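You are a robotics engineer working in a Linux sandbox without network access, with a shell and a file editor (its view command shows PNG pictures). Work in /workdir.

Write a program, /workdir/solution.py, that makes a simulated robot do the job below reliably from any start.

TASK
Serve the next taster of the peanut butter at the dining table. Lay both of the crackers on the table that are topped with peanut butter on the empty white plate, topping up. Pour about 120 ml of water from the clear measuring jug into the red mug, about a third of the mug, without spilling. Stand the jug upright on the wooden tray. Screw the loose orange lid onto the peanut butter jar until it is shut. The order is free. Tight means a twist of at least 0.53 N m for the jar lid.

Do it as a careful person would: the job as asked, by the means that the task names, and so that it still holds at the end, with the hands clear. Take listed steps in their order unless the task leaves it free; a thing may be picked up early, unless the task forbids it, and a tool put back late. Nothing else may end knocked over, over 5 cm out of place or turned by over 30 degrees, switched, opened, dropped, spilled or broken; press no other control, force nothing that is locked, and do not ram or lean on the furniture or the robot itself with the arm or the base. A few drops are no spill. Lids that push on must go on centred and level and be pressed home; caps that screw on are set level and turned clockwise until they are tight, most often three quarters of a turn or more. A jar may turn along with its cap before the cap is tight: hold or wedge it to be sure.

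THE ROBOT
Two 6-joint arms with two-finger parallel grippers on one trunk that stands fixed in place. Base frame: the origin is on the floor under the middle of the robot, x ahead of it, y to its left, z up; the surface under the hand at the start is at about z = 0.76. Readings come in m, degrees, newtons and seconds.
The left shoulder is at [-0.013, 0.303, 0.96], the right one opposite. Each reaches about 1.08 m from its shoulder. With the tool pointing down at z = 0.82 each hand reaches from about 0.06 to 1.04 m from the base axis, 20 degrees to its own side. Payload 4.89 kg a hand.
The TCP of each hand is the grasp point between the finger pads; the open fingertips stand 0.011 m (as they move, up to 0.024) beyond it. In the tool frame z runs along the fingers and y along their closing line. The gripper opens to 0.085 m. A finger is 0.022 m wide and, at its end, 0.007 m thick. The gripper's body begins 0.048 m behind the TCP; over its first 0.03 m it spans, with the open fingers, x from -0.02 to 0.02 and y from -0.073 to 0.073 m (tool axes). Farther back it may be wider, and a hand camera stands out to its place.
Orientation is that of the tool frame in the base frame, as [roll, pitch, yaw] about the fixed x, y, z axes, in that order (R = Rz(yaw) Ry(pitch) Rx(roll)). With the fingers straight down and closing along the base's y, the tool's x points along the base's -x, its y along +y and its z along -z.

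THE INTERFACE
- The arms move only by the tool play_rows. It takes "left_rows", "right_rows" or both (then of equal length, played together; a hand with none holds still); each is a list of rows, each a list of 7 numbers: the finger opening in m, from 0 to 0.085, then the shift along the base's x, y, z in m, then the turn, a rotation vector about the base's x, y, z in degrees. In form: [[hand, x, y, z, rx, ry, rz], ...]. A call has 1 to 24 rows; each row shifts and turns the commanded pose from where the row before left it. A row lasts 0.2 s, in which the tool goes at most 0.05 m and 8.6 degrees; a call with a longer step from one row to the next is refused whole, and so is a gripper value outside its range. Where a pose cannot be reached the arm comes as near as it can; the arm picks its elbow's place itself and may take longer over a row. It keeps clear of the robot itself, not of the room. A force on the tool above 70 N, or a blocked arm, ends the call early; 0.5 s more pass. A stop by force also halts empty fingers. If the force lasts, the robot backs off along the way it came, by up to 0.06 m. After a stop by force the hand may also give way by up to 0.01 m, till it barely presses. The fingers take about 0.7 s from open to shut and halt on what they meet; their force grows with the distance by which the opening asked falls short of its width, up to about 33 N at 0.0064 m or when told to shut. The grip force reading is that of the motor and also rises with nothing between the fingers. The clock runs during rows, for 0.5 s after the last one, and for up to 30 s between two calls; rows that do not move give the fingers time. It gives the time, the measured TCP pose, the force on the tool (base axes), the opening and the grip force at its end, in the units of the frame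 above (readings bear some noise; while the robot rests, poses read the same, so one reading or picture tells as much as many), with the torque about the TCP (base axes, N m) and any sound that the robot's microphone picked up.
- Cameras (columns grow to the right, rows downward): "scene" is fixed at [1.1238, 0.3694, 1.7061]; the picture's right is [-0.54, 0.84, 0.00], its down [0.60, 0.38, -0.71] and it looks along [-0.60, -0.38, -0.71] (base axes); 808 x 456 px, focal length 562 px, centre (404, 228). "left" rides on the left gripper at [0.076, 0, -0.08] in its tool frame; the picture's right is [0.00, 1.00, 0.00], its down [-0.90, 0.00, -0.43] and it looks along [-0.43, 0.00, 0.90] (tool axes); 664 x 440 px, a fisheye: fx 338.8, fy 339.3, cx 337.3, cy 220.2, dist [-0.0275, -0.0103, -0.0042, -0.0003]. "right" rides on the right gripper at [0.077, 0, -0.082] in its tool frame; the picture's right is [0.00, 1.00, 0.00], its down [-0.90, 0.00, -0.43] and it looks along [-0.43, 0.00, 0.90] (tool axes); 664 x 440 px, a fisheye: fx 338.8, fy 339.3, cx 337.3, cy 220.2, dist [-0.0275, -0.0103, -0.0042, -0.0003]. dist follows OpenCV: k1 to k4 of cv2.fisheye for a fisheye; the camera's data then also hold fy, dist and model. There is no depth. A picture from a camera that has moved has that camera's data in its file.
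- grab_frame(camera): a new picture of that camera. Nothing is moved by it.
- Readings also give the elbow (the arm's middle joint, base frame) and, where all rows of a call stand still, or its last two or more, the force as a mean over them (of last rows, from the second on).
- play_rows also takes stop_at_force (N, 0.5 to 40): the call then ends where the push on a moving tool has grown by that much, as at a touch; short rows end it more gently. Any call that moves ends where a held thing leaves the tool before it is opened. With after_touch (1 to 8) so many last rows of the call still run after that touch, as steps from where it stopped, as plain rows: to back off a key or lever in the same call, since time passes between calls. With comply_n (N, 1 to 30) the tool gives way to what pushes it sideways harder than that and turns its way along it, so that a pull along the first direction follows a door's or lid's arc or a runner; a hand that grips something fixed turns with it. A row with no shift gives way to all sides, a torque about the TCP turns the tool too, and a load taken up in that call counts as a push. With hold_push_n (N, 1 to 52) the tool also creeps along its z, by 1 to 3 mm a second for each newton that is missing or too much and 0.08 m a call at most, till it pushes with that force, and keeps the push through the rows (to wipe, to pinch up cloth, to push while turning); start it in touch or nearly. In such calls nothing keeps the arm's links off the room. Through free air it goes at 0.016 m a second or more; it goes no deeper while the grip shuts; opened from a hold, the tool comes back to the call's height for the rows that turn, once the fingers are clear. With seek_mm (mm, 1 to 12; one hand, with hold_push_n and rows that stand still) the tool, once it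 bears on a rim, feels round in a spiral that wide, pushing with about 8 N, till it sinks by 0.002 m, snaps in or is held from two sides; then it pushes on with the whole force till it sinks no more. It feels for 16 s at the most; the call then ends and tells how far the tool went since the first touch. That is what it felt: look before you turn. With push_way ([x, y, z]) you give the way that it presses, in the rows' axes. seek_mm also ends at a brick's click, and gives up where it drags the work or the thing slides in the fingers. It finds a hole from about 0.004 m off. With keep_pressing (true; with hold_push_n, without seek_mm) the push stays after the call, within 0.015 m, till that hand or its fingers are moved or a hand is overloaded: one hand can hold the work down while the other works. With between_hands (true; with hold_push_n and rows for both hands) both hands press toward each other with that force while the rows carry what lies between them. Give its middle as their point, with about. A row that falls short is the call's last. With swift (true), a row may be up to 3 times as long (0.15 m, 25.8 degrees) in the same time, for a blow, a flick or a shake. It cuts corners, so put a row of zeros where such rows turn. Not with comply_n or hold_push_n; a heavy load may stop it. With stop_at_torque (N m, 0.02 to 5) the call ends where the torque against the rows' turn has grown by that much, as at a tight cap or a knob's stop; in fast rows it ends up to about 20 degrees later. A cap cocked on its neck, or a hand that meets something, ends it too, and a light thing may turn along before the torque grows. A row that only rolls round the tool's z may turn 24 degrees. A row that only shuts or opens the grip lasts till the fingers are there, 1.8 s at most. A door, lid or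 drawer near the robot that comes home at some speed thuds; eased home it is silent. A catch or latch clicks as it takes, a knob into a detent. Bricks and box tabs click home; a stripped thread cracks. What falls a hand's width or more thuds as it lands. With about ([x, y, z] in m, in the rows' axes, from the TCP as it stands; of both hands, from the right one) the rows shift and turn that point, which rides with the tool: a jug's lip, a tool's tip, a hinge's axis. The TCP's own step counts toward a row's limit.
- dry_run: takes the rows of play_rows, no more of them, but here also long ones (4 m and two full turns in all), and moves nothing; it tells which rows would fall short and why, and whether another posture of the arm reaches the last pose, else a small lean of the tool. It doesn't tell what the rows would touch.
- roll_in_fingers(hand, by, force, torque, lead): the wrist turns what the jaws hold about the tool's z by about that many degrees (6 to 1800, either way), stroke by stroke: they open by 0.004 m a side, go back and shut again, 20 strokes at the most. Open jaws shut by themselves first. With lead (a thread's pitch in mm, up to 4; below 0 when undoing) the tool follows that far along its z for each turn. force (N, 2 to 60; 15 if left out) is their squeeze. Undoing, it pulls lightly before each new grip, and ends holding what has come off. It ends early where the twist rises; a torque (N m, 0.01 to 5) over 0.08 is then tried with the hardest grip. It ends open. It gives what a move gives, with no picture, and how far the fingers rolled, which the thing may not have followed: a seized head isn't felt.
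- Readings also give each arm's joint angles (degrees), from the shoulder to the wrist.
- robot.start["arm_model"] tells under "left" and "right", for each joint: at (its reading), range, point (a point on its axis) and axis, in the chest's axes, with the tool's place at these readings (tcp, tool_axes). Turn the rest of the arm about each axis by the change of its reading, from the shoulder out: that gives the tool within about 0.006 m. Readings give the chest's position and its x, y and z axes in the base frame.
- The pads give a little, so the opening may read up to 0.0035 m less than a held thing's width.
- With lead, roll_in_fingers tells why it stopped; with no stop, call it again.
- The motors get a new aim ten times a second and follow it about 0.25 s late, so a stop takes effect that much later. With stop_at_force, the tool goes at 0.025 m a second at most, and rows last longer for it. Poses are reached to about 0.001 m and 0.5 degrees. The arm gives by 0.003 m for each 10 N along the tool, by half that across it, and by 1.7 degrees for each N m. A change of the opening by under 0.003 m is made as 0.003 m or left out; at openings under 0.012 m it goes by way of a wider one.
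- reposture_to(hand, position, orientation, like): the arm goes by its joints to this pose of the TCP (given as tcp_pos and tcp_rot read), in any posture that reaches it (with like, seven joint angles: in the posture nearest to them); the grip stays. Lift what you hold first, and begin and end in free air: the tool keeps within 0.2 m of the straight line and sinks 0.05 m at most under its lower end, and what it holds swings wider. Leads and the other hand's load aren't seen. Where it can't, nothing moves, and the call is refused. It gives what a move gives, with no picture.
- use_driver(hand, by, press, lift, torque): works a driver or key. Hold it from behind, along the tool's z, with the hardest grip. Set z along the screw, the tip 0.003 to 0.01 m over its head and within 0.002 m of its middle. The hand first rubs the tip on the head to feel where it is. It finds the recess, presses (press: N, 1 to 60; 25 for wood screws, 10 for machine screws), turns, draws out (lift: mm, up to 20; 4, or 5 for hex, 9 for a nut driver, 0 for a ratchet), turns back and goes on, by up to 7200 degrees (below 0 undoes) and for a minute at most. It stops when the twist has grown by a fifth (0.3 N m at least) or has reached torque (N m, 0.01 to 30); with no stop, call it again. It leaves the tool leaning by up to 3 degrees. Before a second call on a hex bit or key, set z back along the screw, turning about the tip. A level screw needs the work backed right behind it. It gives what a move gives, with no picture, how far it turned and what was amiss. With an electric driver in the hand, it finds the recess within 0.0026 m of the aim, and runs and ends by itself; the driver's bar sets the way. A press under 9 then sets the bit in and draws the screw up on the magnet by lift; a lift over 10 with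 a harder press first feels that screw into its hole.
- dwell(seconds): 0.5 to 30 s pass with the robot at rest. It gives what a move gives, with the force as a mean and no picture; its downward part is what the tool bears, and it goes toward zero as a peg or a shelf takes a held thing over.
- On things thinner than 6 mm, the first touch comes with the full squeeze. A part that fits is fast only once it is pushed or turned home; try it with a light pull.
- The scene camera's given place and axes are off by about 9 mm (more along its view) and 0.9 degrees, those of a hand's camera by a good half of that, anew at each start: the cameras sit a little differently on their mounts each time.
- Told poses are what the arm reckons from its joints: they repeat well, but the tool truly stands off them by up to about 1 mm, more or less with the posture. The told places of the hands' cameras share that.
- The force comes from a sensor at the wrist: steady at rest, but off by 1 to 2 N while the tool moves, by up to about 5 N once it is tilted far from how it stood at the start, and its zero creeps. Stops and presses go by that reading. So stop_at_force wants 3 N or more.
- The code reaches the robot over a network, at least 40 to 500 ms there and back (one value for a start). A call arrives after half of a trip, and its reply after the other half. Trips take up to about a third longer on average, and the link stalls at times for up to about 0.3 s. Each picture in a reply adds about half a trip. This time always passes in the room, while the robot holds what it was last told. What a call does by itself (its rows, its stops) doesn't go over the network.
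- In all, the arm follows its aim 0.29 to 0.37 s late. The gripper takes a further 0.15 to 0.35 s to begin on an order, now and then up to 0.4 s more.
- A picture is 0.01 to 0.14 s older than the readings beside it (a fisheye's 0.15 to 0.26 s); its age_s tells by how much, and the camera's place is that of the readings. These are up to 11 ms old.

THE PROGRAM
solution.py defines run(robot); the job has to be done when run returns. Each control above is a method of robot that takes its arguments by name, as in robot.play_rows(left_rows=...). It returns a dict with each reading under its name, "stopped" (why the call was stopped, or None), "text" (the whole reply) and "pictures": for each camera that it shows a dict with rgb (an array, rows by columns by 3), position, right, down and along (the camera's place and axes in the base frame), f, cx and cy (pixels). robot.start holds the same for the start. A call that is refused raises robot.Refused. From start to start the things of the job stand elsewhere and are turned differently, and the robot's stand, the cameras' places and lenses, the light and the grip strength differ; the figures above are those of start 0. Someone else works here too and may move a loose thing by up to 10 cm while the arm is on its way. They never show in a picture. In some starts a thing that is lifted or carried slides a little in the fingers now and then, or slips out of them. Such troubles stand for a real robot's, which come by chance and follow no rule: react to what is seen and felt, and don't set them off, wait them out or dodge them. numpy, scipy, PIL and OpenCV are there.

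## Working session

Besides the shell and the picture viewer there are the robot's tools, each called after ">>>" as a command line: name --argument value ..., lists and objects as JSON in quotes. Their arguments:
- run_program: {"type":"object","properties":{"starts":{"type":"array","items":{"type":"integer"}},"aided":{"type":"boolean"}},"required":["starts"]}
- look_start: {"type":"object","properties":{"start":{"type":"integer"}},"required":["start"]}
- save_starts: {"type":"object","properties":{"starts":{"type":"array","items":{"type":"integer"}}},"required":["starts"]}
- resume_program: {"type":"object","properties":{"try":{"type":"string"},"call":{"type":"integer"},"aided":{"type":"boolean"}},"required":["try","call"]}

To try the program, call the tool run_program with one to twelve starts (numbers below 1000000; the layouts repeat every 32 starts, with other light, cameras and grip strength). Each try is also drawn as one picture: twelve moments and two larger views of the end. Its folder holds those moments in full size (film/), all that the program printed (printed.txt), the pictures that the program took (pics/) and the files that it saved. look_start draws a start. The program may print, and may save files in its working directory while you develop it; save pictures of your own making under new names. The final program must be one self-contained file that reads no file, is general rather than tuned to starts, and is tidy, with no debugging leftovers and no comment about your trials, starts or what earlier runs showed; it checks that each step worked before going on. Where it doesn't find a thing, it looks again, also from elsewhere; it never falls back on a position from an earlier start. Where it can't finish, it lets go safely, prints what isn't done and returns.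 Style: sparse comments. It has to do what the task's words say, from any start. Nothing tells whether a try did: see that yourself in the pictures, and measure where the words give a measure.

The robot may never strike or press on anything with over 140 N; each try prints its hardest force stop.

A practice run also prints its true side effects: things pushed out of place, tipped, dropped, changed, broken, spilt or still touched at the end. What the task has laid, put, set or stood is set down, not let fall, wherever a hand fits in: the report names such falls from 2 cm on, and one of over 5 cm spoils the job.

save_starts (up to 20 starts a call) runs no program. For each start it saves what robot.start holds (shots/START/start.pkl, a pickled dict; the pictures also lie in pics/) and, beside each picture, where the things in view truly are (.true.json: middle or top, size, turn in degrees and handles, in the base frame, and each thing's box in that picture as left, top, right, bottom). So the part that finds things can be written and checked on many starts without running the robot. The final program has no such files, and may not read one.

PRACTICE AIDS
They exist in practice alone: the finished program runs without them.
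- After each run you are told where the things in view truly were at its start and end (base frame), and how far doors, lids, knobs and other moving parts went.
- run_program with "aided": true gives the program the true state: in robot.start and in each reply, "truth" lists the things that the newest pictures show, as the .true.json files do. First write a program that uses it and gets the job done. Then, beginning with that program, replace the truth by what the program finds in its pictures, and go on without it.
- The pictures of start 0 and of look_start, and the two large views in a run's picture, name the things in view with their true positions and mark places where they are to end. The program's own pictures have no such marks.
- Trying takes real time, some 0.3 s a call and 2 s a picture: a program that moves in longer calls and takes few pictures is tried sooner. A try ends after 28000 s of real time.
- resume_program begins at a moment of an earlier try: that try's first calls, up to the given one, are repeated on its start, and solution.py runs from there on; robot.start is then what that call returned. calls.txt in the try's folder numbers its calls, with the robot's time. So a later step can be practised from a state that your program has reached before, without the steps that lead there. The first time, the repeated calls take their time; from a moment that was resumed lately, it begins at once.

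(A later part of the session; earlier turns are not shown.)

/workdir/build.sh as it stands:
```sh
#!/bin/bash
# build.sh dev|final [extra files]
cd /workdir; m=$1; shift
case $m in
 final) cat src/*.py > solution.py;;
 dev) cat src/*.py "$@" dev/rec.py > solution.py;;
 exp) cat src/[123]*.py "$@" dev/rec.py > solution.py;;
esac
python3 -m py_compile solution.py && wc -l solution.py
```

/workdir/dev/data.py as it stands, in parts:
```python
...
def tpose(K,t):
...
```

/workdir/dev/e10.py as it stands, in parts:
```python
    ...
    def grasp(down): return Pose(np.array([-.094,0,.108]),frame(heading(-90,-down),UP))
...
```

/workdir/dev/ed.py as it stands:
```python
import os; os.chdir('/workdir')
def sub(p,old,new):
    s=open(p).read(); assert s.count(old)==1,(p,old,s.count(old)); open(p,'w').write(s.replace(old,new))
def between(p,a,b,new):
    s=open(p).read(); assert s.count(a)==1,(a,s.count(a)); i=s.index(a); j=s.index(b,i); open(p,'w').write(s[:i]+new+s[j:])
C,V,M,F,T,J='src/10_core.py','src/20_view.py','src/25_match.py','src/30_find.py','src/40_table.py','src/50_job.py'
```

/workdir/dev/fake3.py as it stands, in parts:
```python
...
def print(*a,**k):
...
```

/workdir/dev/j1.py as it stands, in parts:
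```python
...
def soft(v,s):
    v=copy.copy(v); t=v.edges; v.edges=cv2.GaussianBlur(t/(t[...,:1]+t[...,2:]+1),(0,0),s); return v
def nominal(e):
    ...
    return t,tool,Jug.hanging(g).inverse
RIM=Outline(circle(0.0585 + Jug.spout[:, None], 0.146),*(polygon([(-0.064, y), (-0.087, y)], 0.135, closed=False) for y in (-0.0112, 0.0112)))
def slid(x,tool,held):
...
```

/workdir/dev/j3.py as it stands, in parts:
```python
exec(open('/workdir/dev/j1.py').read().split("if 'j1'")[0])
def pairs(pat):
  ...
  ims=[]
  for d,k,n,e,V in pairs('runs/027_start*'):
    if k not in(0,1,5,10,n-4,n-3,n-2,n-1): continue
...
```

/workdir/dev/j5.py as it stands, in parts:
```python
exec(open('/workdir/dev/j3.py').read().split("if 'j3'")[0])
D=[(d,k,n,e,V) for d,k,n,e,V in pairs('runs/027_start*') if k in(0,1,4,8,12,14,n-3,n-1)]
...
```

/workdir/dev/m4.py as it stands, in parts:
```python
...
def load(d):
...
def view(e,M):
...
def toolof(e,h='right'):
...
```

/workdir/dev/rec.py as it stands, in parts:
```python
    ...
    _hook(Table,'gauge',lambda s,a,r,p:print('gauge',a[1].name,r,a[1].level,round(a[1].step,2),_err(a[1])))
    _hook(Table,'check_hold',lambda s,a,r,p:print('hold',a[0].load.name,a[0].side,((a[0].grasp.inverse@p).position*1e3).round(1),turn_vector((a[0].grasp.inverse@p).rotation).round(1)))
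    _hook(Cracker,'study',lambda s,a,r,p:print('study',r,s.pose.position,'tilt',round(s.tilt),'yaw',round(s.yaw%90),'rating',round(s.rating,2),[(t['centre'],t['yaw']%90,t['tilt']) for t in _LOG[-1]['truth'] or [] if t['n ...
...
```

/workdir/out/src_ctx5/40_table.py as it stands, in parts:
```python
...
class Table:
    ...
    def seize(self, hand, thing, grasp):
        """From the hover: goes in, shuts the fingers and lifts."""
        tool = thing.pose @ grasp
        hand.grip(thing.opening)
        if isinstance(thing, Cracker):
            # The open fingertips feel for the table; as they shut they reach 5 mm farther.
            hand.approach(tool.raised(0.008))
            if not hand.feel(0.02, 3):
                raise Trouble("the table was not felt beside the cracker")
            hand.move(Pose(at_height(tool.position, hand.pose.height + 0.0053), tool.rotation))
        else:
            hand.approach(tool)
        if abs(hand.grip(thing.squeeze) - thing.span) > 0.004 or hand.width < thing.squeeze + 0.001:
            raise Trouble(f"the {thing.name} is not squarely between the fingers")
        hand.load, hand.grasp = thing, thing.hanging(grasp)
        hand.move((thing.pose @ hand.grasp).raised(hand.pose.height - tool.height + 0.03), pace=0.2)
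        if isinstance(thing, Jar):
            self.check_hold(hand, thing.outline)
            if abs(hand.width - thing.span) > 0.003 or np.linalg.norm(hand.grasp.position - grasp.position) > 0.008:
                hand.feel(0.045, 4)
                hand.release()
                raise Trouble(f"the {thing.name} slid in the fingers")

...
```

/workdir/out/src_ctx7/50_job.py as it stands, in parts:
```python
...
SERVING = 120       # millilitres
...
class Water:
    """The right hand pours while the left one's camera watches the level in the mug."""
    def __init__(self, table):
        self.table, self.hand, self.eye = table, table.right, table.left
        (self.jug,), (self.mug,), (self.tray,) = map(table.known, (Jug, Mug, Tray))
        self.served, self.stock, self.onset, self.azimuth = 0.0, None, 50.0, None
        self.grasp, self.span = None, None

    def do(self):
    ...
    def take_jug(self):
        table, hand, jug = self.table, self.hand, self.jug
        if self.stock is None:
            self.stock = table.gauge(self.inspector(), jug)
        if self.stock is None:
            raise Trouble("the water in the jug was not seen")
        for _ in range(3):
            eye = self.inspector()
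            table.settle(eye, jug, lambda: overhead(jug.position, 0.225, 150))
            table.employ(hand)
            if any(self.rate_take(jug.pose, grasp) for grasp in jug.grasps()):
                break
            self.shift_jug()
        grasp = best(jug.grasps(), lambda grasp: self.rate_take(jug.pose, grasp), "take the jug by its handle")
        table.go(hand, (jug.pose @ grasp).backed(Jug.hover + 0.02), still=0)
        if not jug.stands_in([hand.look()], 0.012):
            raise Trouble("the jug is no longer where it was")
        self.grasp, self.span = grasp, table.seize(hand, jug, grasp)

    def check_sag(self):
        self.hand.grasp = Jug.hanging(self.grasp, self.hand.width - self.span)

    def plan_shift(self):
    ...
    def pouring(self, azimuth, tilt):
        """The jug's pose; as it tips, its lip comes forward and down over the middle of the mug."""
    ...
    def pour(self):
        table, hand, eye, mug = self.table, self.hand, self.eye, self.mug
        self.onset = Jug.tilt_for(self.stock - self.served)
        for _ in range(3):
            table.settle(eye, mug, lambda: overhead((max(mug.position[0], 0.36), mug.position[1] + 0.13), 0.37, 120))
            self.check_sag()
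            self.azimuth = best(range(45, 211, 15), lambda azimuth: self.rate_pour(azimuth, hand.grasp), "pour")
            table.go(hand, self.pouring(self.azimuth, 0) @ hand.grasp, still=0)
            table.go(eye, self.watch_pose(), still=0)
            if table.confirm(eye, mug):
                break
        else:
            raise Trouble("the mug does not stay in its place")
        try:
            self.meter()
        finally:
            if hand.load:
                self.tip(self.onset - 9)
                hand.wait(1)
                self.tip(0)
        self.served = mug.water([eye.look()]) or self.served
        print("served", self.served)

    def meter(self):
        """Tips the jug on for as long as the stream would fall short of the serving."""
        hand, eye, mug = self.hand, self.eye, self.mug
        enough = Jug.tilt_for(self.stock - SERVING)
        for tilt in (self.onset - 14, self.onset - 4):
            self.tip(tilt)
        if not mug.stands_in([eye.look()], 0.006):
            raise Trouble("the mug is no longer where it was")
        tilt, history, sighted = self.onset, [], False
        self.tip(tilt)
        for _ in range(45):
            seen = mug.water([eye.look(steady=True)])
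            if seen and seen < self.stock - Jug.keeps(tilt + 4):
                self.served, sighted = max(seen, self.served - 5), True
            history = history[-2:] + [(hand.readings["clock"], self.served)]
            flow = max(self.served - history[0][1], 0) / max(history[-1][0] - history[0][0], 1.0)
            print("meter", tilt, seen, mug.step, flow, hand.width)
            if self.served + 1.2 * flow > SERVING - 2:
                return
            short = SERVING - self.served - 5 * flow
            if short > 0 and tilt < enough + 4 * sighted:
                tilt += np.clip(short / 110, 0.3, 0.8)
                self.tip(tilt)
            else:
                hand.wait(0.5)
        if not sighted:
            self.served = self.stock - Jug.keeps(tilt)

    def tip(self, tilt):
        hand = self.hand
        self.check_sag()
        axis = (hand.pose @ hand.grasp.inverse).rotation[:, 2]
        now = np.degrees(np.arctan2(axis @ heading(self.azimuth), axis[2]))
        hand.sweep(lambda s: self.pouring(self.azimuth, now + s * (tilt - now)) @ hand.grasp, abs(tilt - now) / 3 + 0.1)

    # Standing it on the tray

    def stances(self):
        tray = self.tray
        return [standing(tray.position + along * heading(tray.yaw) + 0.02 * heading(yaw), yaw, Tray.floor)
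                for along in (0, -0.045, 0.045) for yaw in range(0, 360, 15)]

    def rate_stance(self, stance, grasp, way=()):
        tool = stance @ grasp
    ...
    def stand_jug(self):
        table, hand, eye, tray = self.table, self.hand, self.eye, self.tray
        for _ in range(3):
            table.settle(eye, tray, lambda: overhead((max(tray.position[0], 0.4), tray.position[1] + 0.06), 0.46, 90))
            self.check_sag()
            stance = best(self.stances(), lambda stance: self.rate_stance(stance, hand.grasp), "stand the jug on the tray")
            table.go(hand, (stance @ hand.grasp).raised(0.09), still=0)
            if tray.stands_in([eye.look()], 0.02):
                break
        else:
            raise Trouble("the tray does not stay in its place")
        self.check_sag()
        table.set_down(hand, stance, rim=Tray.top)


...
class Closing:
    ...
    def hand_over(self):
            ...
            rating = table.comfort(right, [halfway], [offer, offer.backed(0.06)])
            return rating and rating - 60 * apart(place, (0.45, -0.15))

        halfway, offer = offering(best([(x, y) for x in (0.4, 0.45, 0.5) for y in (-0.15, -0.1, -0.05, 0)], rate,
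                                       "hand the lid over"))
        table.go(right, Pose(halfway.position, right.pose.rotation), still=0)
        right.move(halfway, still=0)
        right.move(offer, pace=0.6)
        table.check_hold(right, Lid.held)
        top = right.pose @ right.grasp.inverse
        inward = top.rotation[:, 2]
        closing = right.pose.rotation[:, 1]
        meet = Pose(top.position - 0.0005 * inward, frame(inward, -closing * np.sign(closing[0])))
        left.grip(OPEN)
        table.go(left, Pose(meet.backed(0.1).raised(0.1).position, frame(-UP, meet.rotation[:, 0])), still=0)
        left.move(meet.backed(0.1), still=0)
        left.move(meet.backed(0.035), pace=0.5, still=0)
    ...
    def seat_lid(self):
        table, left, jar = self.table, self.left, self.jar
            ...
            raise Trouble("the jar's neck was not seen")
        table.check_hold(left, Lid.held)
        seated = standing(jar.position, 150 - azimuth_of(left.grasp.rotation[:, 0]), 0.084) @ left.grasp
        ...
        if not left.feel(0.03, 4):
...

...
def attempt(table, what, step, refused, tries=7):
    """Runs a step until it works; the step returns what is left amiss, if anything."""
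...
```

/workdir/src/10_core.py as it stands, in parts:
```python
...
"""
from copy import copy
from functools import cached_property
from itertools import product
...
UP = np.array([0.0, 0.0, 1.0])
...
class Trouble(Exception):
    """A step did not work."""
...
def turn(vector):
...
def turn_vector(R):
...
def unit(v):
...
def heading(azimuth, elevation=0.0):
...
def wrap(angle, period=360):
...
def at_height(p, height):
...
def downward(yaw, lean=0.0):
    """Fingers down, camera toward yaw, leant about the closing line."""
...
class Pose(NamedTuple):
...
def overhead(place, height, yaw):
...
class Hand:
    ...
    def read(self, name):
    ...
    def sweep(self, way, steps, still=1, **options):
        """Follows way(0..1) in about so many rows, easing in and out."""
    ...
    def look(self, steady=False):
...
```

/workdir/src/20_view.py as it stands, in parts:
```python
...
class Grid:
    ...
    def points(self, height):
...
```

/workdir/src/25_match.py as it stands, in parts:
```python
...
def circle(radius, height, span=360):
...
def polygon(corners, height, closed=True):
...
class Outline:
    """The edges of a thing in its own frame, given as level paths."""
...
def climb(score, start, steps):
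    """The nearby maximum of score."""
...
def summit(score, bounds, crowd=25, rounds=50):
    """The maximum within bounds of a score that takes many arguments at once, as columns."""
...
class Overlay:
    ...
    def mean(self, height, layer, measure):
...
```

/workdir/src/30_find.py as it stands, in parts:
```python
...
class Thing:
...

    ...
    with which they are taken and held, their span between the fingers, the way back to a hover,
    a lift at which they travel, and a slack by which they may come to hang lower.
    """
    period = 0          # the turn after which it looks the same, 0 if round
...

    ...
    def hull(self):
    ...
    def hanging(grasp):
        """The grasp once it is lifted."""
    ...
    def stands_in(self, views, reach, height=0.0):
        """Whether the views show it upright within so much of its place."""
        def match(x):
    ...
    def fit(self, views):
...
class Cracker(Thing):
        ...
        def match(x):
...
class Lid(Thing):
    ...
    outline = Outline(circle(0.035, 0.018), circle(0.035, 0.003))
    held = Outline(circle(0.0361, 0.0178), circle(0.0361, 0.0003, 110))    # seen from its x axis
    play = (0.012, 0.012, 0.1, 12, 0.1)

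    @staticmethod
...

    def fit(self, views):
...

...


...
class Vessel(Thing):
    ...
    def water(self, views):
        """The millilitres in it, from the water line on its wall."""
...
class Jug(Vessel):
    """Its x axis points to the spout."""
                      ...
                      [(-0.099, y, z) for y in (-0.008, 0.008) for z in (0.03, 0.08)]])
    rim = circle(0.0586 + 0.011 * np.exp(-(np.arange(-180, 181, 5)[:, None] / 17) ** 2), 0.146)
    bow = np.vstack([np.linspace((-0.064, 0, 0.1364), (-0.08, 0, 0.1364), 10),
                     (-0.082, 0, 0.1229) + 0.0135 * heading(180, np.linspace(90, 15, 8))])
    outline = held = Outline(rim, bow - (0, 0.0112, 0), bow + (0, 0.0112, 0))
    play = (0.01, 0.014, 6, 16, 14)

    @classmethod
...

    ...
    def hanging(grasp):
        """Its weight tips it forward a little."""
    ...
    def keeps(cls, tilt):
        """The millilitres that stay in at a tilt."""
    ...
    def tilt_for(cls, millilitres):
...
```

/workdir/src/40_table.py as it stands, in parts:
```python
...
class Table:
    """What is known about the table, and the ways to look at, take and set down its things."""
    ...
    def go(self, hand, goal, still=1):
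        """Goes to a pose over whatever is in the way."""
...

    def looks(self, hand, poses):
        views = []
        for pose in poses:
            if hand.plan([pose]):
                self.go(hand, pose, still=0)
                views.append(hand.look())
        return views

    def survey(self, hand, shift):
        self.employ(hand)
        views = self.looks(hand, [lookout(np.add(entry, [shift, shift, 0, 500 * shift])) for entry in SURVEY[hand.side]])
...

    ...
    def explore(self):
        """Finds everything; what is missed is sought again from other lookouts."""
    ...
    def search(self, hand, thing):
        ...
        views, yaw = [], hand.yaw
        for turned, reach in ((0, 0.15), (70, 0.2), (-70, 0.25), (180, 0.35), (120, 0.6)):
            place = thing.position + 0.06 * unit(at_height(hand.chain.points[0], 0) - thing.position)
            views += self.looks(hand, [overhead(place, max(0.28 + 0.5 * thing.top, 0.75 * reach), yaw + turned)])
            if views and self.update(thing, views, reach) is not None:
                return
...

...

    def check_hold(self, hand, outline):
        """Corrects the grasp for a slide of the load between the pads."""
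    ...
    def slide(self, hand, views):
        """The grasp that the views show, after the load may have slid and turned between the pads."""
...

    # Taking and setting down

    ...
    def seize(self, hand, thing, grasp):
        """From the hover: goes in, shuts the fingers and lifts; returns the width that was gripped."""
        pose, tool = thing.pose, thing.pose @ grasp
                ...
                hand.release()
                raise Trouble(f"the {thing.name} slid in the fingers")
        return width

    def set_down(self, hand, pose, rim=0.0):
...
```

View /workdir/out/a.png

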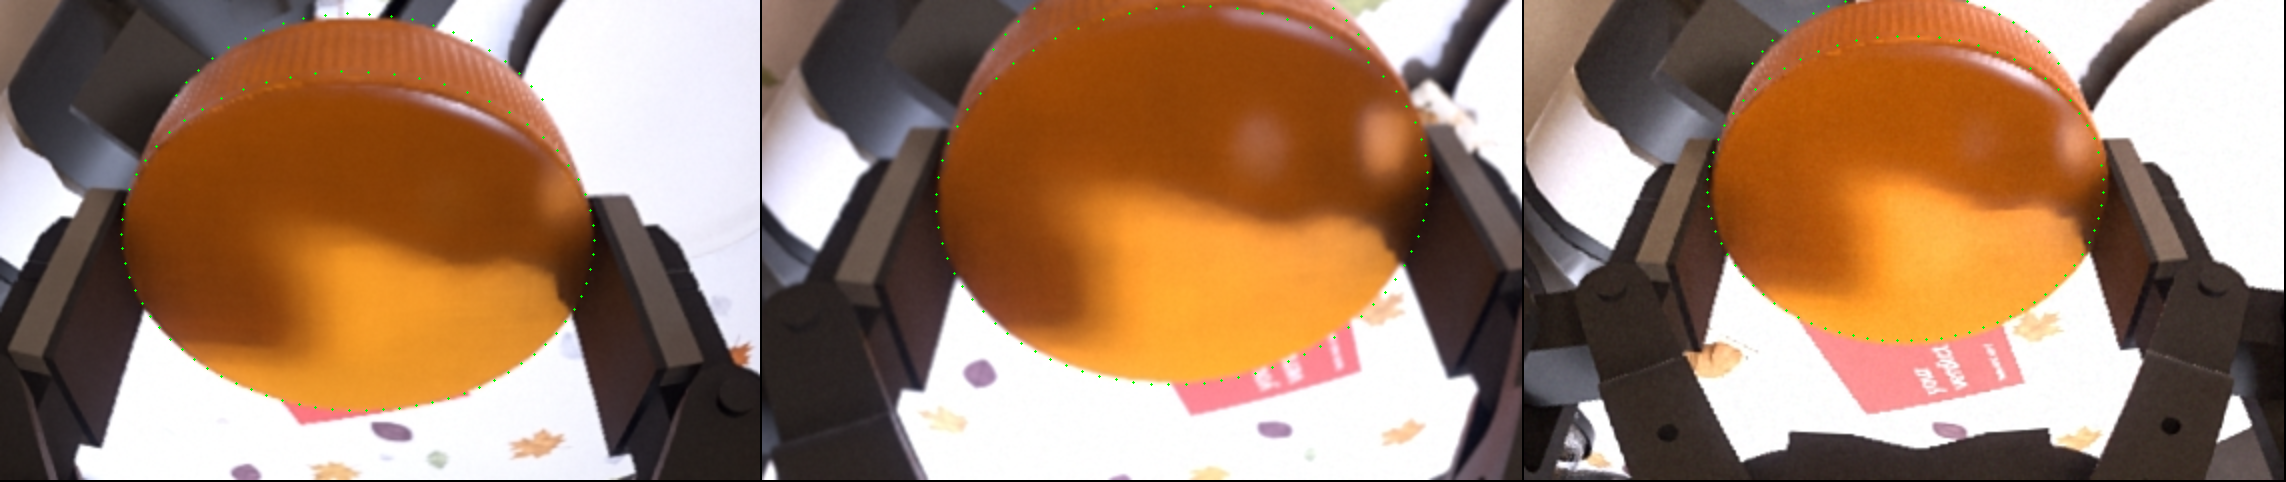

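```bash
cd /workdir && cat > dev/l1.py <<'E'
exec(open('/workdir/dev/m4.py').read().split("if __name__")[0])
exec(open('/workdir/src/40_table.py').read())
class H: pass
D=[]
for d in sorted(glob.glob('runs/026_start*'))+sorted(glob.glob('runs/023_start*')):
    L,M=load(d)
    for e in L:
        if 'pic' not in e or 'check_hold' not in e['stack'] or 'seize' in e['stack']: continue
        side=e['opt']['camera']; t=[t for t in e['truth'] if t['name']=='jar lid'][0]; tool=toolof(e,side)
        D.append((d[-7:],side,view(e,M),tool,(np.array(t['centre'])-tool.position)@tool.rotation,t))
def arc(r,z,a,b): return r*heading(np.arange(a,b+1,5))+z*UP
def mk(p): return Outline(arc(p[0],p[1],-50,50),arc(p[2],p[3],65,295),arc(p[4],p[5],-50,50))
def pose(tool,c,x):
    R=turn([0,x[2],0])@downward(0).T; return tool@Pose(c+[x[0]/1e3,0,x[1]/1e3]-R@[0,0,.009],R)
Ls=[x for x in D if x[1]=='left']
p=np.array([.035,.018,.0358,.017,.0361,.0003]); X=[np.zeros(3) for _ in Ls]
for it in range(3):
    def S(p): O=mk(p); return np.mean([O.match([v.soft if it==0 else v],*pose(tool,c,x)) for (_,_,v,tool,c,t),x in zip(Ls,X)])
    p=np.r_[climb(lambda q:S(np.r_[q[0],.018,q[1],.017,.0361,q[2]]),p[[0,2,5]],np.ones(3)*.0005)]; p=np.r_[p[0],.018,p[1],.017,.0361,p[2]]; print(p*1e3,S(p)); O=mk(p)
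    X=[climb(lambda x:O.match([v.soft if it==0 else v],*pose(tool,c,x))-.01*np.linalg.norm(x*[1,1,.5]),x0,np.ones(3)*.5) for (_,_,v,tool,c,t),x0 in zip(Ls,X)]
print(np.array(X).round(1))
old=Lid.held
for name,O,soft in (('old',old,0),('new',mk(p),0),('new soft',mk(p),1)):
    Lid.held=O; E=[]
    for d,side,v,tool,c,t in D:
        h=H(); h.load=Lid(np.zeros(3)); h.pose=tool; h.grasp=Pose((.0195 if side=='right' else .0185)*UP,downward(0))
        g=Table.slide(None,h,[v.soft if soft else v]).inverse; P=tool@g; tl=np.degrees(np.arccos(P.rotation[2,2]))
        E.append([*((g.position+g.rotation@[0,0,.009]-c)*1e3)[[0,2]],(tl if side=='left' else 180-tl)-t['tilt'],O.match([v],*P)])
    E=np.array(E); print(name); print(' L',E[1::2].round(1).tolist()); print(' R',E[::2].round(1).tolist())
E
python3 dev/l1.py
```

```text
[34.5428 18.     36.8183 17.     36.1     1.4547] 0.335245084467202
[35.275  18.     36.8146 17.     36.1     1.6441] 0.821295746075133
[35.275  18.     36.8146 17.     36.1     1.6441] 0.8448037273566349
[[ 0.4 -0.1  0.3]
 [ 0.3  0.6  1.4]
 [-1.2  0.4  1. ]
 [-0.2 -0.4  1.3]
 [-0.4  0.6  0.1]
 [-0.  -0.1 -0.1]
 [-0.  -0.3 -0.6]
 [ 0.1  0.3 -3.2]
 [ 0.5 -0.5  0.7]
 [ 0.5  1.6 -1.3]]
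old
 L [[0.1, -0.3, 0.4, 0.9], [-0.2, 0.8, 0.6, 0.8], [-1.3, 0.0, 0.4, 0.9], [-0.1, -1.0, 1.0, 0.9], [-0.0, -0.4, 4.7, 0.6], [-0.3, -0.5, -0.3, 0.9], [-0.2, -0.8, 0.3, 0.9], [-0.4, 0.7, 0.8, 0.9], [0.3, -0.9, 0.9, 0.9], [1.3, -1.6, 3.1, 0.9]]
 R [[-0.4, 0.7, -1.1, 0.9], [-1.2, 1.1, -0.0, 0.9], [-1.1, 0.2, -2.2, 0.9], [0.3, 0.3, 0.0, 0.8], [-2.1, 3.5, -1.1, 0.8], [-0.4, 0.5, -0.9, 0.9], [-1.0, 2.0, -0.3, 0.9], [-1.7, 2.3, -0.4, 0.9], [-1.3, 2.8, -0.3, 0.9], [0.9, -1.1, -2.1, 0.9]]
new
 L [[0.5, -0.4, -0.8, 0.9], [-0.2, 1.5, -0.7, 0.8], [-0.4, -0.6, -0.5, 0.9], [-0.0, -0.6, -0.5, 0.9], [-0.1, 0.7, 3.3, 0.7], [0.1, -0.3, -0.7, 0.9], [1.3, -2.9, 3.2, 0.9], [-0.0, 0.6, 1.7, 0.9], [0.8, -1.0, -0.0, 0.9], [0.5, 1.6, -0.8, 0.9]]
 R [[-0.3, 1.3, 0.3, 0.9], [-1.2, 1.9, 1.6, 0.9], [-0.9, 0.6, -0.4, 0.9], [-0.1, 1.8, 1.9, 0.9], [-1.5, 3.0, -0.2, 0.9], [-0.1, 0.6, 0.2, 0.9], [-0.4, 1.7, 0.5, 0.9], [-0.2, 0.7, -0.3, 0.9], [-1.4, 3.5, 1.1, 0.9], [0.7, -0.0, -0.4, 0.9]]
new soft
 L [[0.4, -0.3, -0.7, 0.9], [0.3, 0.6, -0.5, 0.8], [-0.4, -0.8, -0.2, 0.9], [0.0, -0.9, 0.2, 0.9], [-0.0, 0.7, 2.7, 0.7], [0.2, -0.3, -0.6, 0.9], [-0.1, -0.4, 0.3, 0.8], [0.4, -0.2, 0.9, 0.9], [0.9, -1.2, 0.0, 0.9], [0.5, 1.7, -1.3, 0.8]]
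 R [[0.3, -0.2, -0.5, 0.9], [-0.9, 0.8, 1.0, 0.9], [-0.7, 0.2, -0.7, 0.9], [0.8, -0.1, 0.4, 0.8], [-1.2, 1.8, -0.2, 0.9], [0.3, -0.2, -0.2, 0.8], [0.2, 0.4, -0.3, 0.9], [-0.1, 0.3, -0.8, 0.9], [0.4, -0.3, -0.9, 0.8], [0.7, 0.0, -0.3, 0.9]]
```

```bash
cd /workdir && cat > /tmp/e.py <<'E'
exec(open('/workdir/dev/ed.py').read())
between(T,'''    def check_hold(self, hand, outline):''','''    # Taking and setting down''','''    def check_hold(self, hand, *others):
        """Corrects the grasp if the load has slid in the pads; the other hand's fresh view may help."""
        thing, tool, held = hand.load, hand.pose, hand.grasp.inverse
        views = [view.soft for view in (hand.look(steady=bool(others)), *others)]

        def slid(x):
            R = turn(x[2:].T)
            return Pose(np.stack([x[0], 0 * x[0], x[1]], -1) + R @ held.position, R @ held.rotation)

        def score(x):
            position, rotation = slid(x)
            match = thing.held.match(views, tool.position + position @ tool.rotation.T, tool.rotation @ rotation)
            return match - 0.02 * np.linalg.norm(x.T / thing.play, axis=-1)

        seen = slid(summit(score, np.outer(thing.play, [-1, 1])))
        moved = thing.hull @ (seen.rotation - held.rotation).T + seen.position - held.position
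        if np.linalg.norm(moved, axis=1).max() > thing.leeway:
            hand.grasp = seen.inverse

''')
sub(F,'''    held = Outline(circle(0.0361, 0.0178), circle(0.0361, 0.0003, 110))    # seen from its x axis
    play = (0.012, 0.012, 0.1, 12, 0.1)
''','''    held = Outline(circle(0.0353, 0.018, 100), circle(-0.0368, 0.017, 230), circle(0.0361, 0.0016, 100))
    play, leeway = (0.012, 0.012, 0.1, 12, 0.1), 0.0
''')
sub(F,'''    play = (0.01, 0.014, 6, 16, 14)
''','''    play, leeway = (0.01, 0.014, 6, 16, 14), 0.009
''')
sub(F,'''    a lift at which they travel, and a slack by which they may come to hang lower.
''','''    a lift at which they travel, and a slack by which they may come to hang lower. Those that are
    watched in the hand have an outline when held, the play of a slide (along the tool's x and z,
    then about its axes) and a leeway up to which a slide is ignored.
''')
sub(T,'''        """From the hover: goes in, shuts the fingers and lifts; returns the width that was gripped."""''','''        """From the hover: goes in, shuts the fingers and lifts."""''')
sub(T,'''                raise Trouble(f"the {thing.name} slid in the fingers")
        return width
''','''                raise Trouble(f"the {thing.name} slid in the fingers")
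''')
sub(J,'table.check_hold(right, Lid.held)','table.check_hold(right)')
sub(J,'table.check_hold(left, Lid.held)','table.check_hold(left)')
sub(J,'''        self.grasp, self.span = None, None
''','')
sub(J,'''        self.grasp, self.span = grasp, table.seize(hand, jug, grasp)

    def check_sag(self):
        self.hand.grasp = Jug.hanging(self.grasp, self.hand.width - self.span)
''','''        table.seize(hand, jug, grasp)
''')
sub(J,'''            self.check_sag()
            self.azimuth =''','''            table.check_hold(hand)
            self.azimuth =''')
between(J,'''    def meter(self):''','''    # Standing it on the tray''','''    def meter(self):
        """Tips the jug on for as long as the stream would fall short of the serving."""
        table, hand, eye, mug = self.table, self.hand, self.eye, self.mug
        enough = Jug.tilt_for(self.stock - SERVING)
        for tilt in (self.onset - 14, self.onset - 5):
            self.tip(tilt)
            table.check_hold(hand, view := eye.look())
        if not mug.stands_in([view], 0.006):
            raise Trouble("the mug is no longer where it was")
        tilt, history, sighted = self.onset, [], False
        self.tip(tilt)
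        for _ in range(45):
            seen = mug.water([view := eye.look(steady=True)])
            if seen and seen < self.stock - Jug.keeps(tilt + 4):
                self.served, sighted = max(seen, self.served - 5), True
            history = history[-2:] + [(hand.readings["clock"], self.served)]
            flow = max(self.served - history[0][1], 0) / max(history[-1][0] - history[0][0], 1.0)
            print("meter", tilt, seen, mug.step, flow, hand.width)
            if self.served + 0.5 * flow > SERVING - 1:
                return
            believed = self.tilt
            table.check_hold(hand, view)
            tilt += self.tilt - believed
            short = SERVING - self.served - 4 * flow
            if short > 0 and tilt < enough + 4 * sighted:
                tilt += np.clip(short / 110, 0.3, 0.8)
            self.tip(tilt)
        if not sighted:
            self.served = self.stock - Jug.keeps(tilt)

    @property
    def tilt(self):
        axis = (self.hand.pose @ self.hand.grasp.inverse).rotation[:, 2]
        return np.degrees(np.arctan2(axis @ heading(self.azimuth), axis[2]))

    def tip(self, tilt):
        """On the way to this tilt, the hand makes up for a slide of the jug."""
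        hand, now = self.hand, self.tilt
        off = (self.pouring(self.azimuth, now) @ hand.grasp).inverse @ hand.pose
        twist = turn_vector(off.rotation)

        def way(s):
            rest = Pose((1 - s) * off.position, turn((1 - s) * twist))
            return self.pouring(self.azimuth, now + s * (tilt - now)) @ hand.grasp @ rest

        hand.sweep(way, max(abs(tilt - now) / 3, np.linalg.norm(twist) / 1.5, np.linalg.norm(off.position) / 0.003) + 0.1)

''')
sub(J,'''            self.check_sag()
            stance =''','''            stance =''')
sub(J,'''            if tray.stands_in([eye.look()], 0.02):
                break
        else:
            raise Trouble("the tray does not stay in its place")
        self.check_sag()
''','''            if tray.stands_in([view := eye.look()], 0.02):
                break
        else:
            raise Trouble("the tray does not stay in its place")
        table.check_hold(hand, view)
''')
between(T,'''    def looks(self, hand, poses):''','''    def survey(''','''    def looks(self, hand, poses):
        """Views from those of the poses that the hand can get to."""
        views = []
        for pose in poses:
            with suppress(OutOfReach):
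                self.go(hand, pose, still=0)
                views.append(hand.look())
        return views

''')
sub(C,'from copy import copy\n','from contextlib import suppress\nfrom copy import copy\n')
between(T,'''        for turned, reach in ((0, 0.15)''','''            if views and self.update''','''        homeward = unit(at_height(hand.chain.points[0], 0) - thing.position)
        for turned, aside, reach in ((0, 0.06, 0.15), (70, 0.16, 0.2), (-70, 0.06, 0.25), (180, 0.12, 0.35), (120, 0.06, 0.6)):
            height = max(0.28 + 0.5 * thing.top, 0.75 * reach)
            views += self.looks(hand, [overhead(thing.position + aside * homeward, height, yaw + turned)])
''')
E
python3 /tmp/e.py; grep -n "def go" -A14 src/40_table.py; cat dev/fake3.py | head -150
```

```text
85:    def go(self, hand, goal, still=1):
86-        """Goes to a pose over whatever is in the way."""
87-        pace = hand.load.pace if hand.load else 1.0
88-        if apart(hand.pose.position, goal.position) > 0.02 or Line(hand.pose, goal).steps(1, 10) > 1:
89-            gap, way = self.way(hand, goal)
90-            if gap < -0.004:
91-                raise OutOfReach(f"the {hand.side} arm has no clear way to {np.round(goal.position, 2)}")
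92-            for pose in way:
93-                hand.move(pose, pace, still=0)
94-        hand.move(goal, pace, still)
95-
96-    def resting(self, hand):
97-        return Line(hand.pose, lookout(REST[hand.side])).steps(0.03, 10) < 1
98-
99-    def rest(self, hand):
# kinematic stand-in with truth-based finders: fake3.py N... [-v] [-m]
import sys,os,pickle,glob,time,traceback; os.chdir('/workdir'); sys.path.insert(0,'dev')
from tab import truth
for f in sorted(glob.glob('src/*.py')): exec(compile(open(f).read(),f,'exec'))
np.set_printoptions(precision=3,suppress=True,linewidth=170)
class Obj:
    def __init__(s,kind,c,yaw): s.kind=kind; s.pose=standing(c,yaw); s.by=None
class Fake:
    class Refused(Exception): pass
    def __init__(s,n):
        s.start=pickle.load(open(f'shots/{n}/start.pkl','rb')); s.st=dict(s.start); s.t=0; s.calls=0; s.pics=0
        s.arm={h:Chain(s.start['arm_model'][h],np.array([0,0,.96])) for h in('left','right')}; s.q={h:s.arm[h].rest.copy() for h in s.arm}
        s.w={h:OPEN for h in s.arm}; s.O=[]; s.screwed=0; s.mug=0; s.hold={}; s.note=[]; s.arms=(9,); s.tilt=0; s.low=(9,); s.faults=0
        T=truth(n); rng=s.rng=np.random.default_rng(n+int(os.environ.get('SEED',0)))
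        g=lambda nm:[t for t in T if t['name']==nm and not(nm=='mug' and t['centre'][0]>.6)]
        for K,nm in((Cracker,'topped cracker'),(Jar,'peanut butter jar'),(Plate,'snack plate'),(Mug,'mug'),(Jug,'measuring jug'),(Tray,'wooden tray')):
            for t in g(nm): s.O.append(Obj(K,np.array(t['centre'])-{Mug:.019,Jug:.015}.get(K,0)*heading(t['yaw']),t['yaw']+180*(K is Jug)))
        s.O.append(Obj(Lid,np.array(g('snack plate')[0]['centre'])+[-.021,-.176,0],0)); s.O[-1].pose=s.O[-1].pose
        s.O.append(Obj(Cruet,np.array(g('mini pumpkin')[0]['centre'])+[.239,.019,0],0)); s.up=False
        if '-m' in sys.argv:
            for _ in range(200):
                o=s.O[rng.integers(len(s.O)-1)]; p=o.pose.position+rng.uniform(.05,.1)*heading(rng.uniform(0,360)); rad=lambda k:{Tray:.15,Mug:.05}.get(k,k.radius)
                if p[0]>.2+rad(o.kind) and p[1]>s.O[-1].pose.position[1]+.13 and all(apart(p,a.pose.position)>rad(a.kind)+rad(o.kind)+.01 for a in s.O if a is not o): o.pose=Pose(p,o.pose.rotation); print('moved',o.kind.name,p); break
        s.jar0=[o for o in s.O if o.kind is Jar][0].pose
    def floor(s,o):
        for a in s.O:
            if a.kind in(Plate,Tray) and apart(a.pose.position,o.pose.position)<.08: return a.kind.floor
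            if o.kind is Lid and a.kind is Jar and apart(a.pose.position,o.pose.position)<.01: return .084
        return 0
    def play_rows(s,**k):
        s.calls+=1; why=None; slip=None
        h='left' if 'left_rows' in k else 'right'; moving=any(any(r[1:]) for r in k[h+'_rows'])
        if '-s' in sys.argv and moving and s.faults<4:
            held=[o for o in s.O if o.by==h and o.kind is not Jug and o.pose.height>s.floor(o)+.004]; where=[f.name for f in traceback.extract_stack()[4:-2]][-5:-1]
            if held and s.rng.random()<.06:
                o=held[0]; s.faults+=1; print('> slip',o.kind.name,h,*where); o.by=None; s.hold[h]=None; s.w[h]=k[h+'_rows'][0][0]
                for _ in range(99):
                    p=o.pose.position+(s.rng.normal(0,.04,3) if o.kind is Lid else 0)
                    if o.kind is not Lid or all(apart(p,a.pose.position)>a.kind.radius+.04 for a in s.O if a is not o): break
                o.pose=standing(p,azimuth_of(o.pose.rotation[:,0])); s.st[h+'_grip_width']=s.w[h]
                if o.kind is Lid: s.up=s.rng.random()<.5
                return dict(s.st,stopped='the held thing left the tool')
            if s.rng.random()<.008:
                s.faults+=1; print('> block',h,*where); return dict(s.st,stopped='blocked')
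        for h in s.arm:
            if h+'_rows' not in k: continue
            p,R=s.arm[h].forward(s.q[h])[:2]; assert 1<=len(k[h+'_rows'])<=24
            for r in k[h+'_rows']:
                assert np.linalg.norm(r[1:4])<=.05 and np.linalg.norm(r[4:])<=8.6 and 0<=r[0]<=.085,r
                p=p+r[1:4]; R=turn(r[4:])@R; q=s.arm[h].inverse((p,R),s.q[h]); s.t+=max(.2,np.linalg.norm(r[1:4])/.025 if 'stop_at_force' in k else 0)
                assert q is not None and s.arm[h].margin(q)>0,(h,p,q,s.q[h]); s.q[h]=q; tool=Pose(p,R)
                near=[o for o in s.O if hasattr(o.kind,'span') and np.linalg.norm((o.pose@Pose(np.array({Jug:[-.088,0,.11],Jar:[0,0,.06]}.get(o.kind,[0,0,.01])),np.eye(3))).position-p)<(.045 if o.kind is Jar else .025)]
                span=lambda o:.048 if o.kind is Jug and R[2,2]<-.9 else o.kind.span
                near.sort(key=lambda o:o.kind is not Lid)
                if s.screwed>250 and h=='right': near=[o for o in near if o.kind is not Lid]
                if s.w[h] in(.072,.053,.048,.0705,.01) and s.hold.get(h): near=[s.hold[h]]
                if near and r[0]<span(near[0]) and (s.hold.get(h) or (not moving and r[0]<s.w[h])):
                    o=near[0]
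                    if s.hold.get(h) is not o:
                        if o.kind is Lid and o.by: o.pose=o.pose@Pose(.018*UP,turn([180,0,0])); s.up=True
                        o.by=h; o.g=tool.inverse@o.pose; s.hold[h]=o
                        if o.kind is Jug: s.note.append(('A' if span(o)>.02 else 'E'+'-+'[int(o.g.rotation[2,1]>0)])+h[0]+str(round(azimuth_of(R[:,2]))))
                        if o.kind is Jug and span(o)<.02: o.g=Jug.hanging(o.g.inverse).inverse
                    s.w[h]=span(o)
                else:
                    if s.hold.get(h) and s.hold[h].kind is Jug: s.note.append('>'+str(round(azimuth_of(R[:,2]))))
                    s.w[h]=r[0]; s.hold[h]=None
                    for o in s.O:
                        if o.by==h: o.by=None
                held=[o for o in s.O if o.by==h]
                for o in held:
                    o.pose=tool@o.g
                    if o.kind is Lid and s.floor(o)>.05 and h=='left' and o.pose.height<.09:
                        s.screwed-=r[6]
                        if 'stop_at_torque' in k and s.screwed>260: why='torque grew by the amount asked'
                    if 'stop_at_force' in k and o.pose.height<=s.floor(o) and r[3]<0: why='force changed by as much as was asked'
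                if not held and 'stop_at_force' in k and tool.height<.0155 and r[3]<0: why='force changed by as much as was asked'
                posts=STAND+[P for o in s.O if not o.by and (apart(o.pose.position,p)>.115 or o.kind is Cruet) and o.kind not in(Tray,) for P in o.kind(o.pose.position).posts]
                gap=clearance(s.arm[h].balls(q,s.w[h]),posts)
                if gap<s.low[0]: s.low=(float(round(gap,3)),h,p.round(2),[f.name for f in traceback.extract_stack()[4:-2]][-4:])
                oh='left' if h=='right' else 'right'; g2=separation(s.arm[h].balls(q,s.w[h]),np.vstack([s.arm[oh].balls(s.q[oh],s.w[oh]),s.arm[oh].upper_balls(s.q[oh])]))
                if g2<s.arms[0] and not {"hand_over","screw","seat_lid","let_go"}&{f.name for f in traceback.extract_stack()}: s.arms=(float(round(g2,3)),h,[f.name for f in traceback.extract_stack()[4:-2]][-5:-1])
                for o in held:
                    if o.kind is Jug and (tl:=np.degrees(np.arccos(min(1,o.pose.rotation[2,2]))))>s.tilt:
                        s.tilt=tl; s.az=round(azimuth_of(o.pose.rotation[:,2])); s.mug=max(0,(tl-Jug.tilt_for(410))*22)
                if why: break
            s.st[h+'_tcp_pos']=list(p.round(4)); s.st[h+'_tcp_rot']=list(Rotation.from_matrix(R).as_euler('xyz',degrees=True)); s.st[h+'_joint angles']=list(np.insert(q,2,0)); s.t+=.9; s.st['clock']=s.t
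            s.st[h+'_force']=[0,0,-3.5*bool(s.hold.get(h))]; s.st[h+'_grip_width']=s.w[h]; s.st[h+'_moment']=[0,0,max(0,s.screwed-259)*.2*(s.w['left']<.08)]
            if '-v' in sys.argv: print(h,p.round(3),q.round(0),[f.name for f in traceback.extract_stack()[4:-2]][-4:])
        return dict(s.st,stopped=why)
    def dwell(s,seconds): s.t+=seconds; s.calls+=1; s.st['clock']=s.t; return {**s.st,'left_mean force':[0,0,0],'right_mean force':[0,0,0]}
def _find(cls,views,box,count=1,away_from=(),doubt=1):
    out=[]
    for o in F.O:
        p=o.pose.position
        if issubclass(cls,o.kind) and box[0]<=p[0]<=box[1] and box[2]<=p[1]<=box[3] and all(apart(p,a)>.03 for a in away_from):
            t=cls(at_height(p,0),.6); t.yaw=azimuth_of(o.pose.rotation[:,0])%cls.period if cls.period else 0
            if cls is Lid: t.top_up=F.up
            out.append(t)
    return out[:count]
def _look(h,steady=False): F.pics+=1; h.wait(); return None
Thing.find=classmethod(_find); Thing.fit=lambda s,v:s; Hand.look=_look; calibrate=lambda v,b:np.zeros(6); Table.check_hold=lambda s,h,o:None; Thing.stands_in=lambda s,v,r,h=0:any(isinstance(s,o.kind) and apart(o.pose.position,s.position)<r for o in F.O)
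Outline.match=lambda *a:.6; Cracker.study=lambda s,v:True
def _water(s,v):
    s.level=s.step=0
    if isinstance(s,Jug): return 410
    return F.mug or None
Vessel.water=_water
_p=print
def print(*a,**k):
    if '-v' in sys.argv or str(a[0]).startswith(('Trouble','Not','moved','>')): _p(*a,**k)
_wp=Water.watch_pose
def wp(s):
    r=_wp(s); d=r.position+.076*r.rotation[:,0]-s.mug.position; F.note.append(f'w{azimuth_of(d):.0f}'); return r
Water.watch_pose=wp
for n in [int(a) for a in sys.argv[1:] if a[0]!='-']:
    F=Fake(n); t0=time.time()
    try: run(F)
    except Exception: print('> EXC',traceback.format_exc().splitlines()[-1],[f.name for f in traceback.extract_tb(sys.exc_info()[2])][-4:])
    jar=[o for o in F.O if o.kind is Jar][0].pose
    print('>',n,'time',round(F.t),'calls',F.calls,'pics',F.pics,'cpu',round(time.time()-t0),'jar',round(apart(jar[0],F.jar0[0]),3),round(np.linalg.norm(turn_vector(jar[1]@F.jar0[1].T))),*F.note,'pour',getattr(F,'az',0),round(F.mug),'gap',F.low[0],F.low[3][0],'arms',*F.arms)
```

```bash
cd /workdir && python3 - <<'E'
exec(open('/workdir/dev/ed.py').read())
sub(J,'for tilt in (self.onset - 14, self.onset - 5):','for tilt in (10, self.onset - 14, self.onset - 5):')
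sub('dev/fake3.py','Table.check_hold=lambda s,h,o:None','Table.check_hold=lambda s,h,*o:None')
sub('dev/rec.py',"print('hold',a[0].load.name","a[0].grasp is p or print('hold',a[0].load.name")
E
cat > dev/j6.py <<'E'
exec(open('/workdir/dev/j3.py').read().split("if 'j3'")[0].replace('Jug.spout[:, None]','0'))
exec(open('/workdir/src/40_table.py').read())
class H: pass
I=Pose(np.zeros(3),np.eye(3)); Jug.leeway=0
for mode in ('both','right'):
  for d,k,n,e,V in pairs('runs/027_start*'):
    if k==0: print(); print(mode,d[-7:],end=' ')
    if mode=='right' and k not in(0,5,n-3,n-2,n-1): continue
    t,tool,held=nominal(e); true=Pose(*slid(np.array([-.7,-3.8,1.5,-4,-.8])*d.endswith('t3'),I,held))
    h=H(); h.load=Jug(np.zeros(3)); h.pose=tool; h.grasp=true.inverse; h.look=lambda steady:V[1]
    Table.check_hold(None,h,*V[:mode=='both']); s=h.grasp.inverse
    print(f"{np.linalg.norm(Jug.hull@(s.rotation-true.rotation).T+s.position-true.position,axis=1).max()*1e3:.0f}",end=' ')
E
python3 dev/j6.py; echo; cat > /tmp/a.py <<'E'
exec(open('/workdir/dev/m4.py').read().split("if __name__")[0])
old=Outline(circle(0.0585 + 0.012 * np.exp(-(np.arange(-180, 181, 5) / 17) ** 2)[:, None], 0.146),*(polygon([(-0.064, y), (-0.087, y)], 0.135, closed=False) for y in (-0.0112, 0.0112))); new=Jug.outline
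for name,O in (('old',old),('new',new)):
  Jug.outline=O; E=[]
  for d in sorted(glob.glob('runs/02[367]_start*')):
    L,M=load(d)
    for e in L:
        if 'pic' in e and 'take_jug' in e['stack'] and ('confirm' in e['stack'] or e['stack'][-2]=='take_jug'):
            t=[t for t in e['truth'] if t['name']=='measuring jug'][0]; c,yaw=tpose(Jug,t); v=view(e,M)
            if 'confirm' in e['stack']:
                j=Jug(at_height(c,0)+[.001,-.001,0]).fit([v]); E.append([*((j.position-c)[:2]*1e3),wrap(j.yaw-yaw),O.match([v],*j.pose)])
            else:
                j=Jug(at_height(c,0)); j.yaw=yaw; print(int(j.stands_in([v],.012)),round(O.match([v],*j.pose),2),end='; ')
  E=np.array(E); print(); print(name,len(E),'rms',np.sqrt((E**2).mean(0)).round(2),'max',np.abs(E).max(0).round(1),'min',E[:,3].min())
E
python3 /tmp/a.py
```

```text
1 0.7; 1 0.62; 1 0.54; 1 0.63; 1 0.64; 1 0.46; 1 0.51; 1 0.56; 1 0.6; 1 0.65; 1 0.63; 1 0.69; 1 0.37; 1 0.4; 1 0.68; 1 0.61; 1 0.49; 1 0.62; 1 0.58; 1 0.64; 1 0.52; 
old 40 rms [1.33 1.12 1.38 0.65] max [3.2 3.  5.2 0.8] min 0.47452395236764155
1 0.65; 1 0.58; 1 0.53; 1 0.62; 1 0.64; 1 0.37; 1 0.41; 1 0.53; 1 0.61; 1 0.61; 1 0.61; 1 0.59; 1 0.29; 1 0.32; 1 0.66; 1 0.59; 1 0.48; 1 0.56; 1 0.58; 1 0.58; 1 0.44; 
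new 40 rms [1.39 1.03 1.56 0.63] max [3.2 3.1 5.4 0.8] min 0.4374555431778572Traceback (most recent call last):
  File "/workdir/dev/j6.py", line 1, in <module>
    exec(open('/workdir/dev/j3.py').read().split("if 'j3'")[0].replace('Jug.spout[:, None]','0'))
    ~~~~^^^^^^^^^^^^^^^^^^^^^^^^^^^^^^^^^^^^^^^^^^^^^^^^^^^^^^^^^^^^^^^^^^^^^^^^^^^^^^^^^^^^^^^^^
  File "<string>", line 1, in <module>
  File "<string>", line 9, in <module>
AttributeError: type object 'Jug' has no attribute 'spout'
```

```bash
cd /workdir && python3 - <<'E'
exec(open('/workdir/dev/ed.py').read())
sub(F,'''    rim = circle(0.0586 + 0.011 * np.exp(-(np.arange(-180, 181, 5)[:, None] / 17) ** 2), 0.146)
''','''    rim = circle(0.0585 + 0.012 * np.exp(-(np.arange(-180, 181, 5)[:, None] / 17) ** 2), 0.146)
    outline = Outline(rim, *(polygon([(-0.064, y), (-0.087, y)], 0.135, closed=False) for y in (-0.0112, 0.0112)))
''')
sub(F,'    outline = held = Outline(rim, bow','    held = Outline(rim, bow')
sub('dev/j1.py','Outline(circle(0.0585 + Jug.spout[:, None], 0.146),','Outline(Jug.rim,')
E
python3 dev/j6.py
```

```text
both start20 Traceback (most recent call last):
  File "/workdir/dev/j6.py", line 11, in <module>
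    Table.check_hold(None,h,*V[:mode=='both']); s=h.grasp.inverse
    ~~~~~~~~~~~~~~~~^^^^^^^^^^^^^^^^^^^^^^^^^^
  File "<string>", line 192, in check_hold
    val = self.func(instance)
  File "src/20_view.py", line 43, in soft
    view = copy(self)
TypeError: 'module' object is not callable. Did you mean: 'copy.copy(...)'?
```

```bash
cd /workdir && sed -i 's/^import copy$//; s/v=copy.copy(v)/v=copy(v)/' dev/j1.py && python3 dev/j6.py
```

```text
both start20 2 4 3 2 3 2 2 3 2 2 3 2 2 3 2 2 6 3 2 
both _start3 2 2 2 2 3 3 2 4 3 5 4 5 5 6 5 3 12 4 
both _start5 5 3 3 4 4 2 3 3 3 3 3 4 3 4 2 7 6 2 2 
both _start9 2 4 3 2 3 3 3 2 2 2 2 3 2 2 2 4 3 3 2 
right start20 17 17 7 4 3 
right _start3 9 11 10 12 6 
right _start5 2 3 4 2 2 
right _start9 5 4 6 3 2 
```

```bash
cd /workdir && python3 - <<'E'
exec(open('/workdir/dev/ed.py').read())
sub(T,'''    def check_hold(self, hand, *others):
        """Corrects the grasp if the load has slid in the pads; the other hand's fresh view may help."""''','''    def check_hold(self, hand, *others, leeway=0.0):
        """Corrects the grasp if the load slid by more than the leeway; the other hand's fresh view may help."""''')
sub(T,'> thing.leeway:','> leeway:')
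sub(F,'play, leeway = (0.012, 0.012, 0.1, 12, 0.1), 0.0','play = (0.012, 0.012, 0.1, 12, 0.1)')
sub(F,'play, leeway = (0.01, 0.014, 6, 16, 14), 0.009','play = (0.01, 0.014, 6, 16, 14)')
sub(F,'''watched in the hand have an outline when held, the play of a slide (along the tool's x and z,
    then about its axes) and a leeway up to which a slide is ignored.''','''watched in the hand have an outline when held and the play of a slide: along the tool's x and z,
    then about its axes.''')
sub(J,'''            table.check_hold(hand)
            self.azimuth =''','''            self.azimuth =''')
sub(J,'''        for tilt in (10, self.onset - 14, self.onset - 5):
            self.tip(tilt)
            table.check_hold(hand, view := eye.look())
''','''        for tilt, leeway in ((10, 0.018), (self.onset - 14, 0.008), (self.onset - 5, 0.008)):
            self.tip(tilt)
            table.check_hold(hand, view := eye.look(), leeway=leeway)
''')
sub(J,'''            table.check_hold(hand, view)
            tilt +=''','''            table.check_hold(hand, view, leeway=0.01)
            tilt +=''')
sub(J,'''        table.check_hold(hand, view)
        table.set_down''','''        table.check_hold(hand, view, leeway=0.008)
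        table.set_down''')
sub('dev/fake3.py','Table.check_hold=lambda s,h,*o:None','Table.check_hold=lambda s,h,*o,**k:None')
E
cat dev/all.sh; python3 dev/fake3.py 0 3; cat > dev/w3.py <<'E'


# water only; the jug is taken with a deliberate misfit that the program is not told about
_sz=Table.seize
def seize(self,hand,thing,grasp):
    _sz(self,hand,thing,grasp)
    if thing.name=='jug':
        rng=np.random.default_rng(int(hand.readings['clock']*10)); s=rng.choice([-1,1],3)
        c=np.array([-.015,0,.0725]); R=turn([10*s[0],4*s[1],0])
        hand.grasp=Pose(c-R@c+[0,.004*s[2],0],R)@hand.grasp; print('served misfit',s)
Table.seize=seize
def run(robot):
    table = Table(robot)
    table.explore()
    attempt(table,'water',Water(table).do,robot.Refused)
E
./build.sh dev dev/w3.py
```

```text
cd /workdir; (python3 dev/fake3.py $(seq 0 15) "$@" > /tmp/f1.txt 2>&1 & python3 dev/fake3.py $(seq 16 31) "$@" > /tmp/f2.txt 2>&1; wait; cat /tmp/f1.txt /tmp/f2.txt | sed -e 's/time [0-9]* calls [0-9]* pics [0-9]*//' -e 's/ jar 0.0 0//' -e "s/[]',[]//g" | cut -c1-130 | uniq > /tmp/all.txt; grep -v -B0 '^> [0-9]' -A1 /tmp/all.txt | head -50; echo; grep '^> [0-9]' /tmp/all.txt | awk '{for(i=1;i<=NF;i++){if($i=="gap")g=$(i+1);if($i=="arms")a=$(i+1)} printf "%s:%s/%s ",$2,g,a}')
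> 0 time 524 calls 261 pics 63 cpu 12 jar 0.0 0 E-r148 w135 >121 pour 165 124 gap 0.015 take_jug arms 0.095 right ['pour', 'meter', 'tip']
> 3 time 513 calls 256 pics 63 cpu 9 jar 0.0 0 E+r172 w90 >149 pour 90 124 gap 0.016 take_jug arms 0.076 right ['stand_jug', 'go', 'move']
1946 solution.py
```

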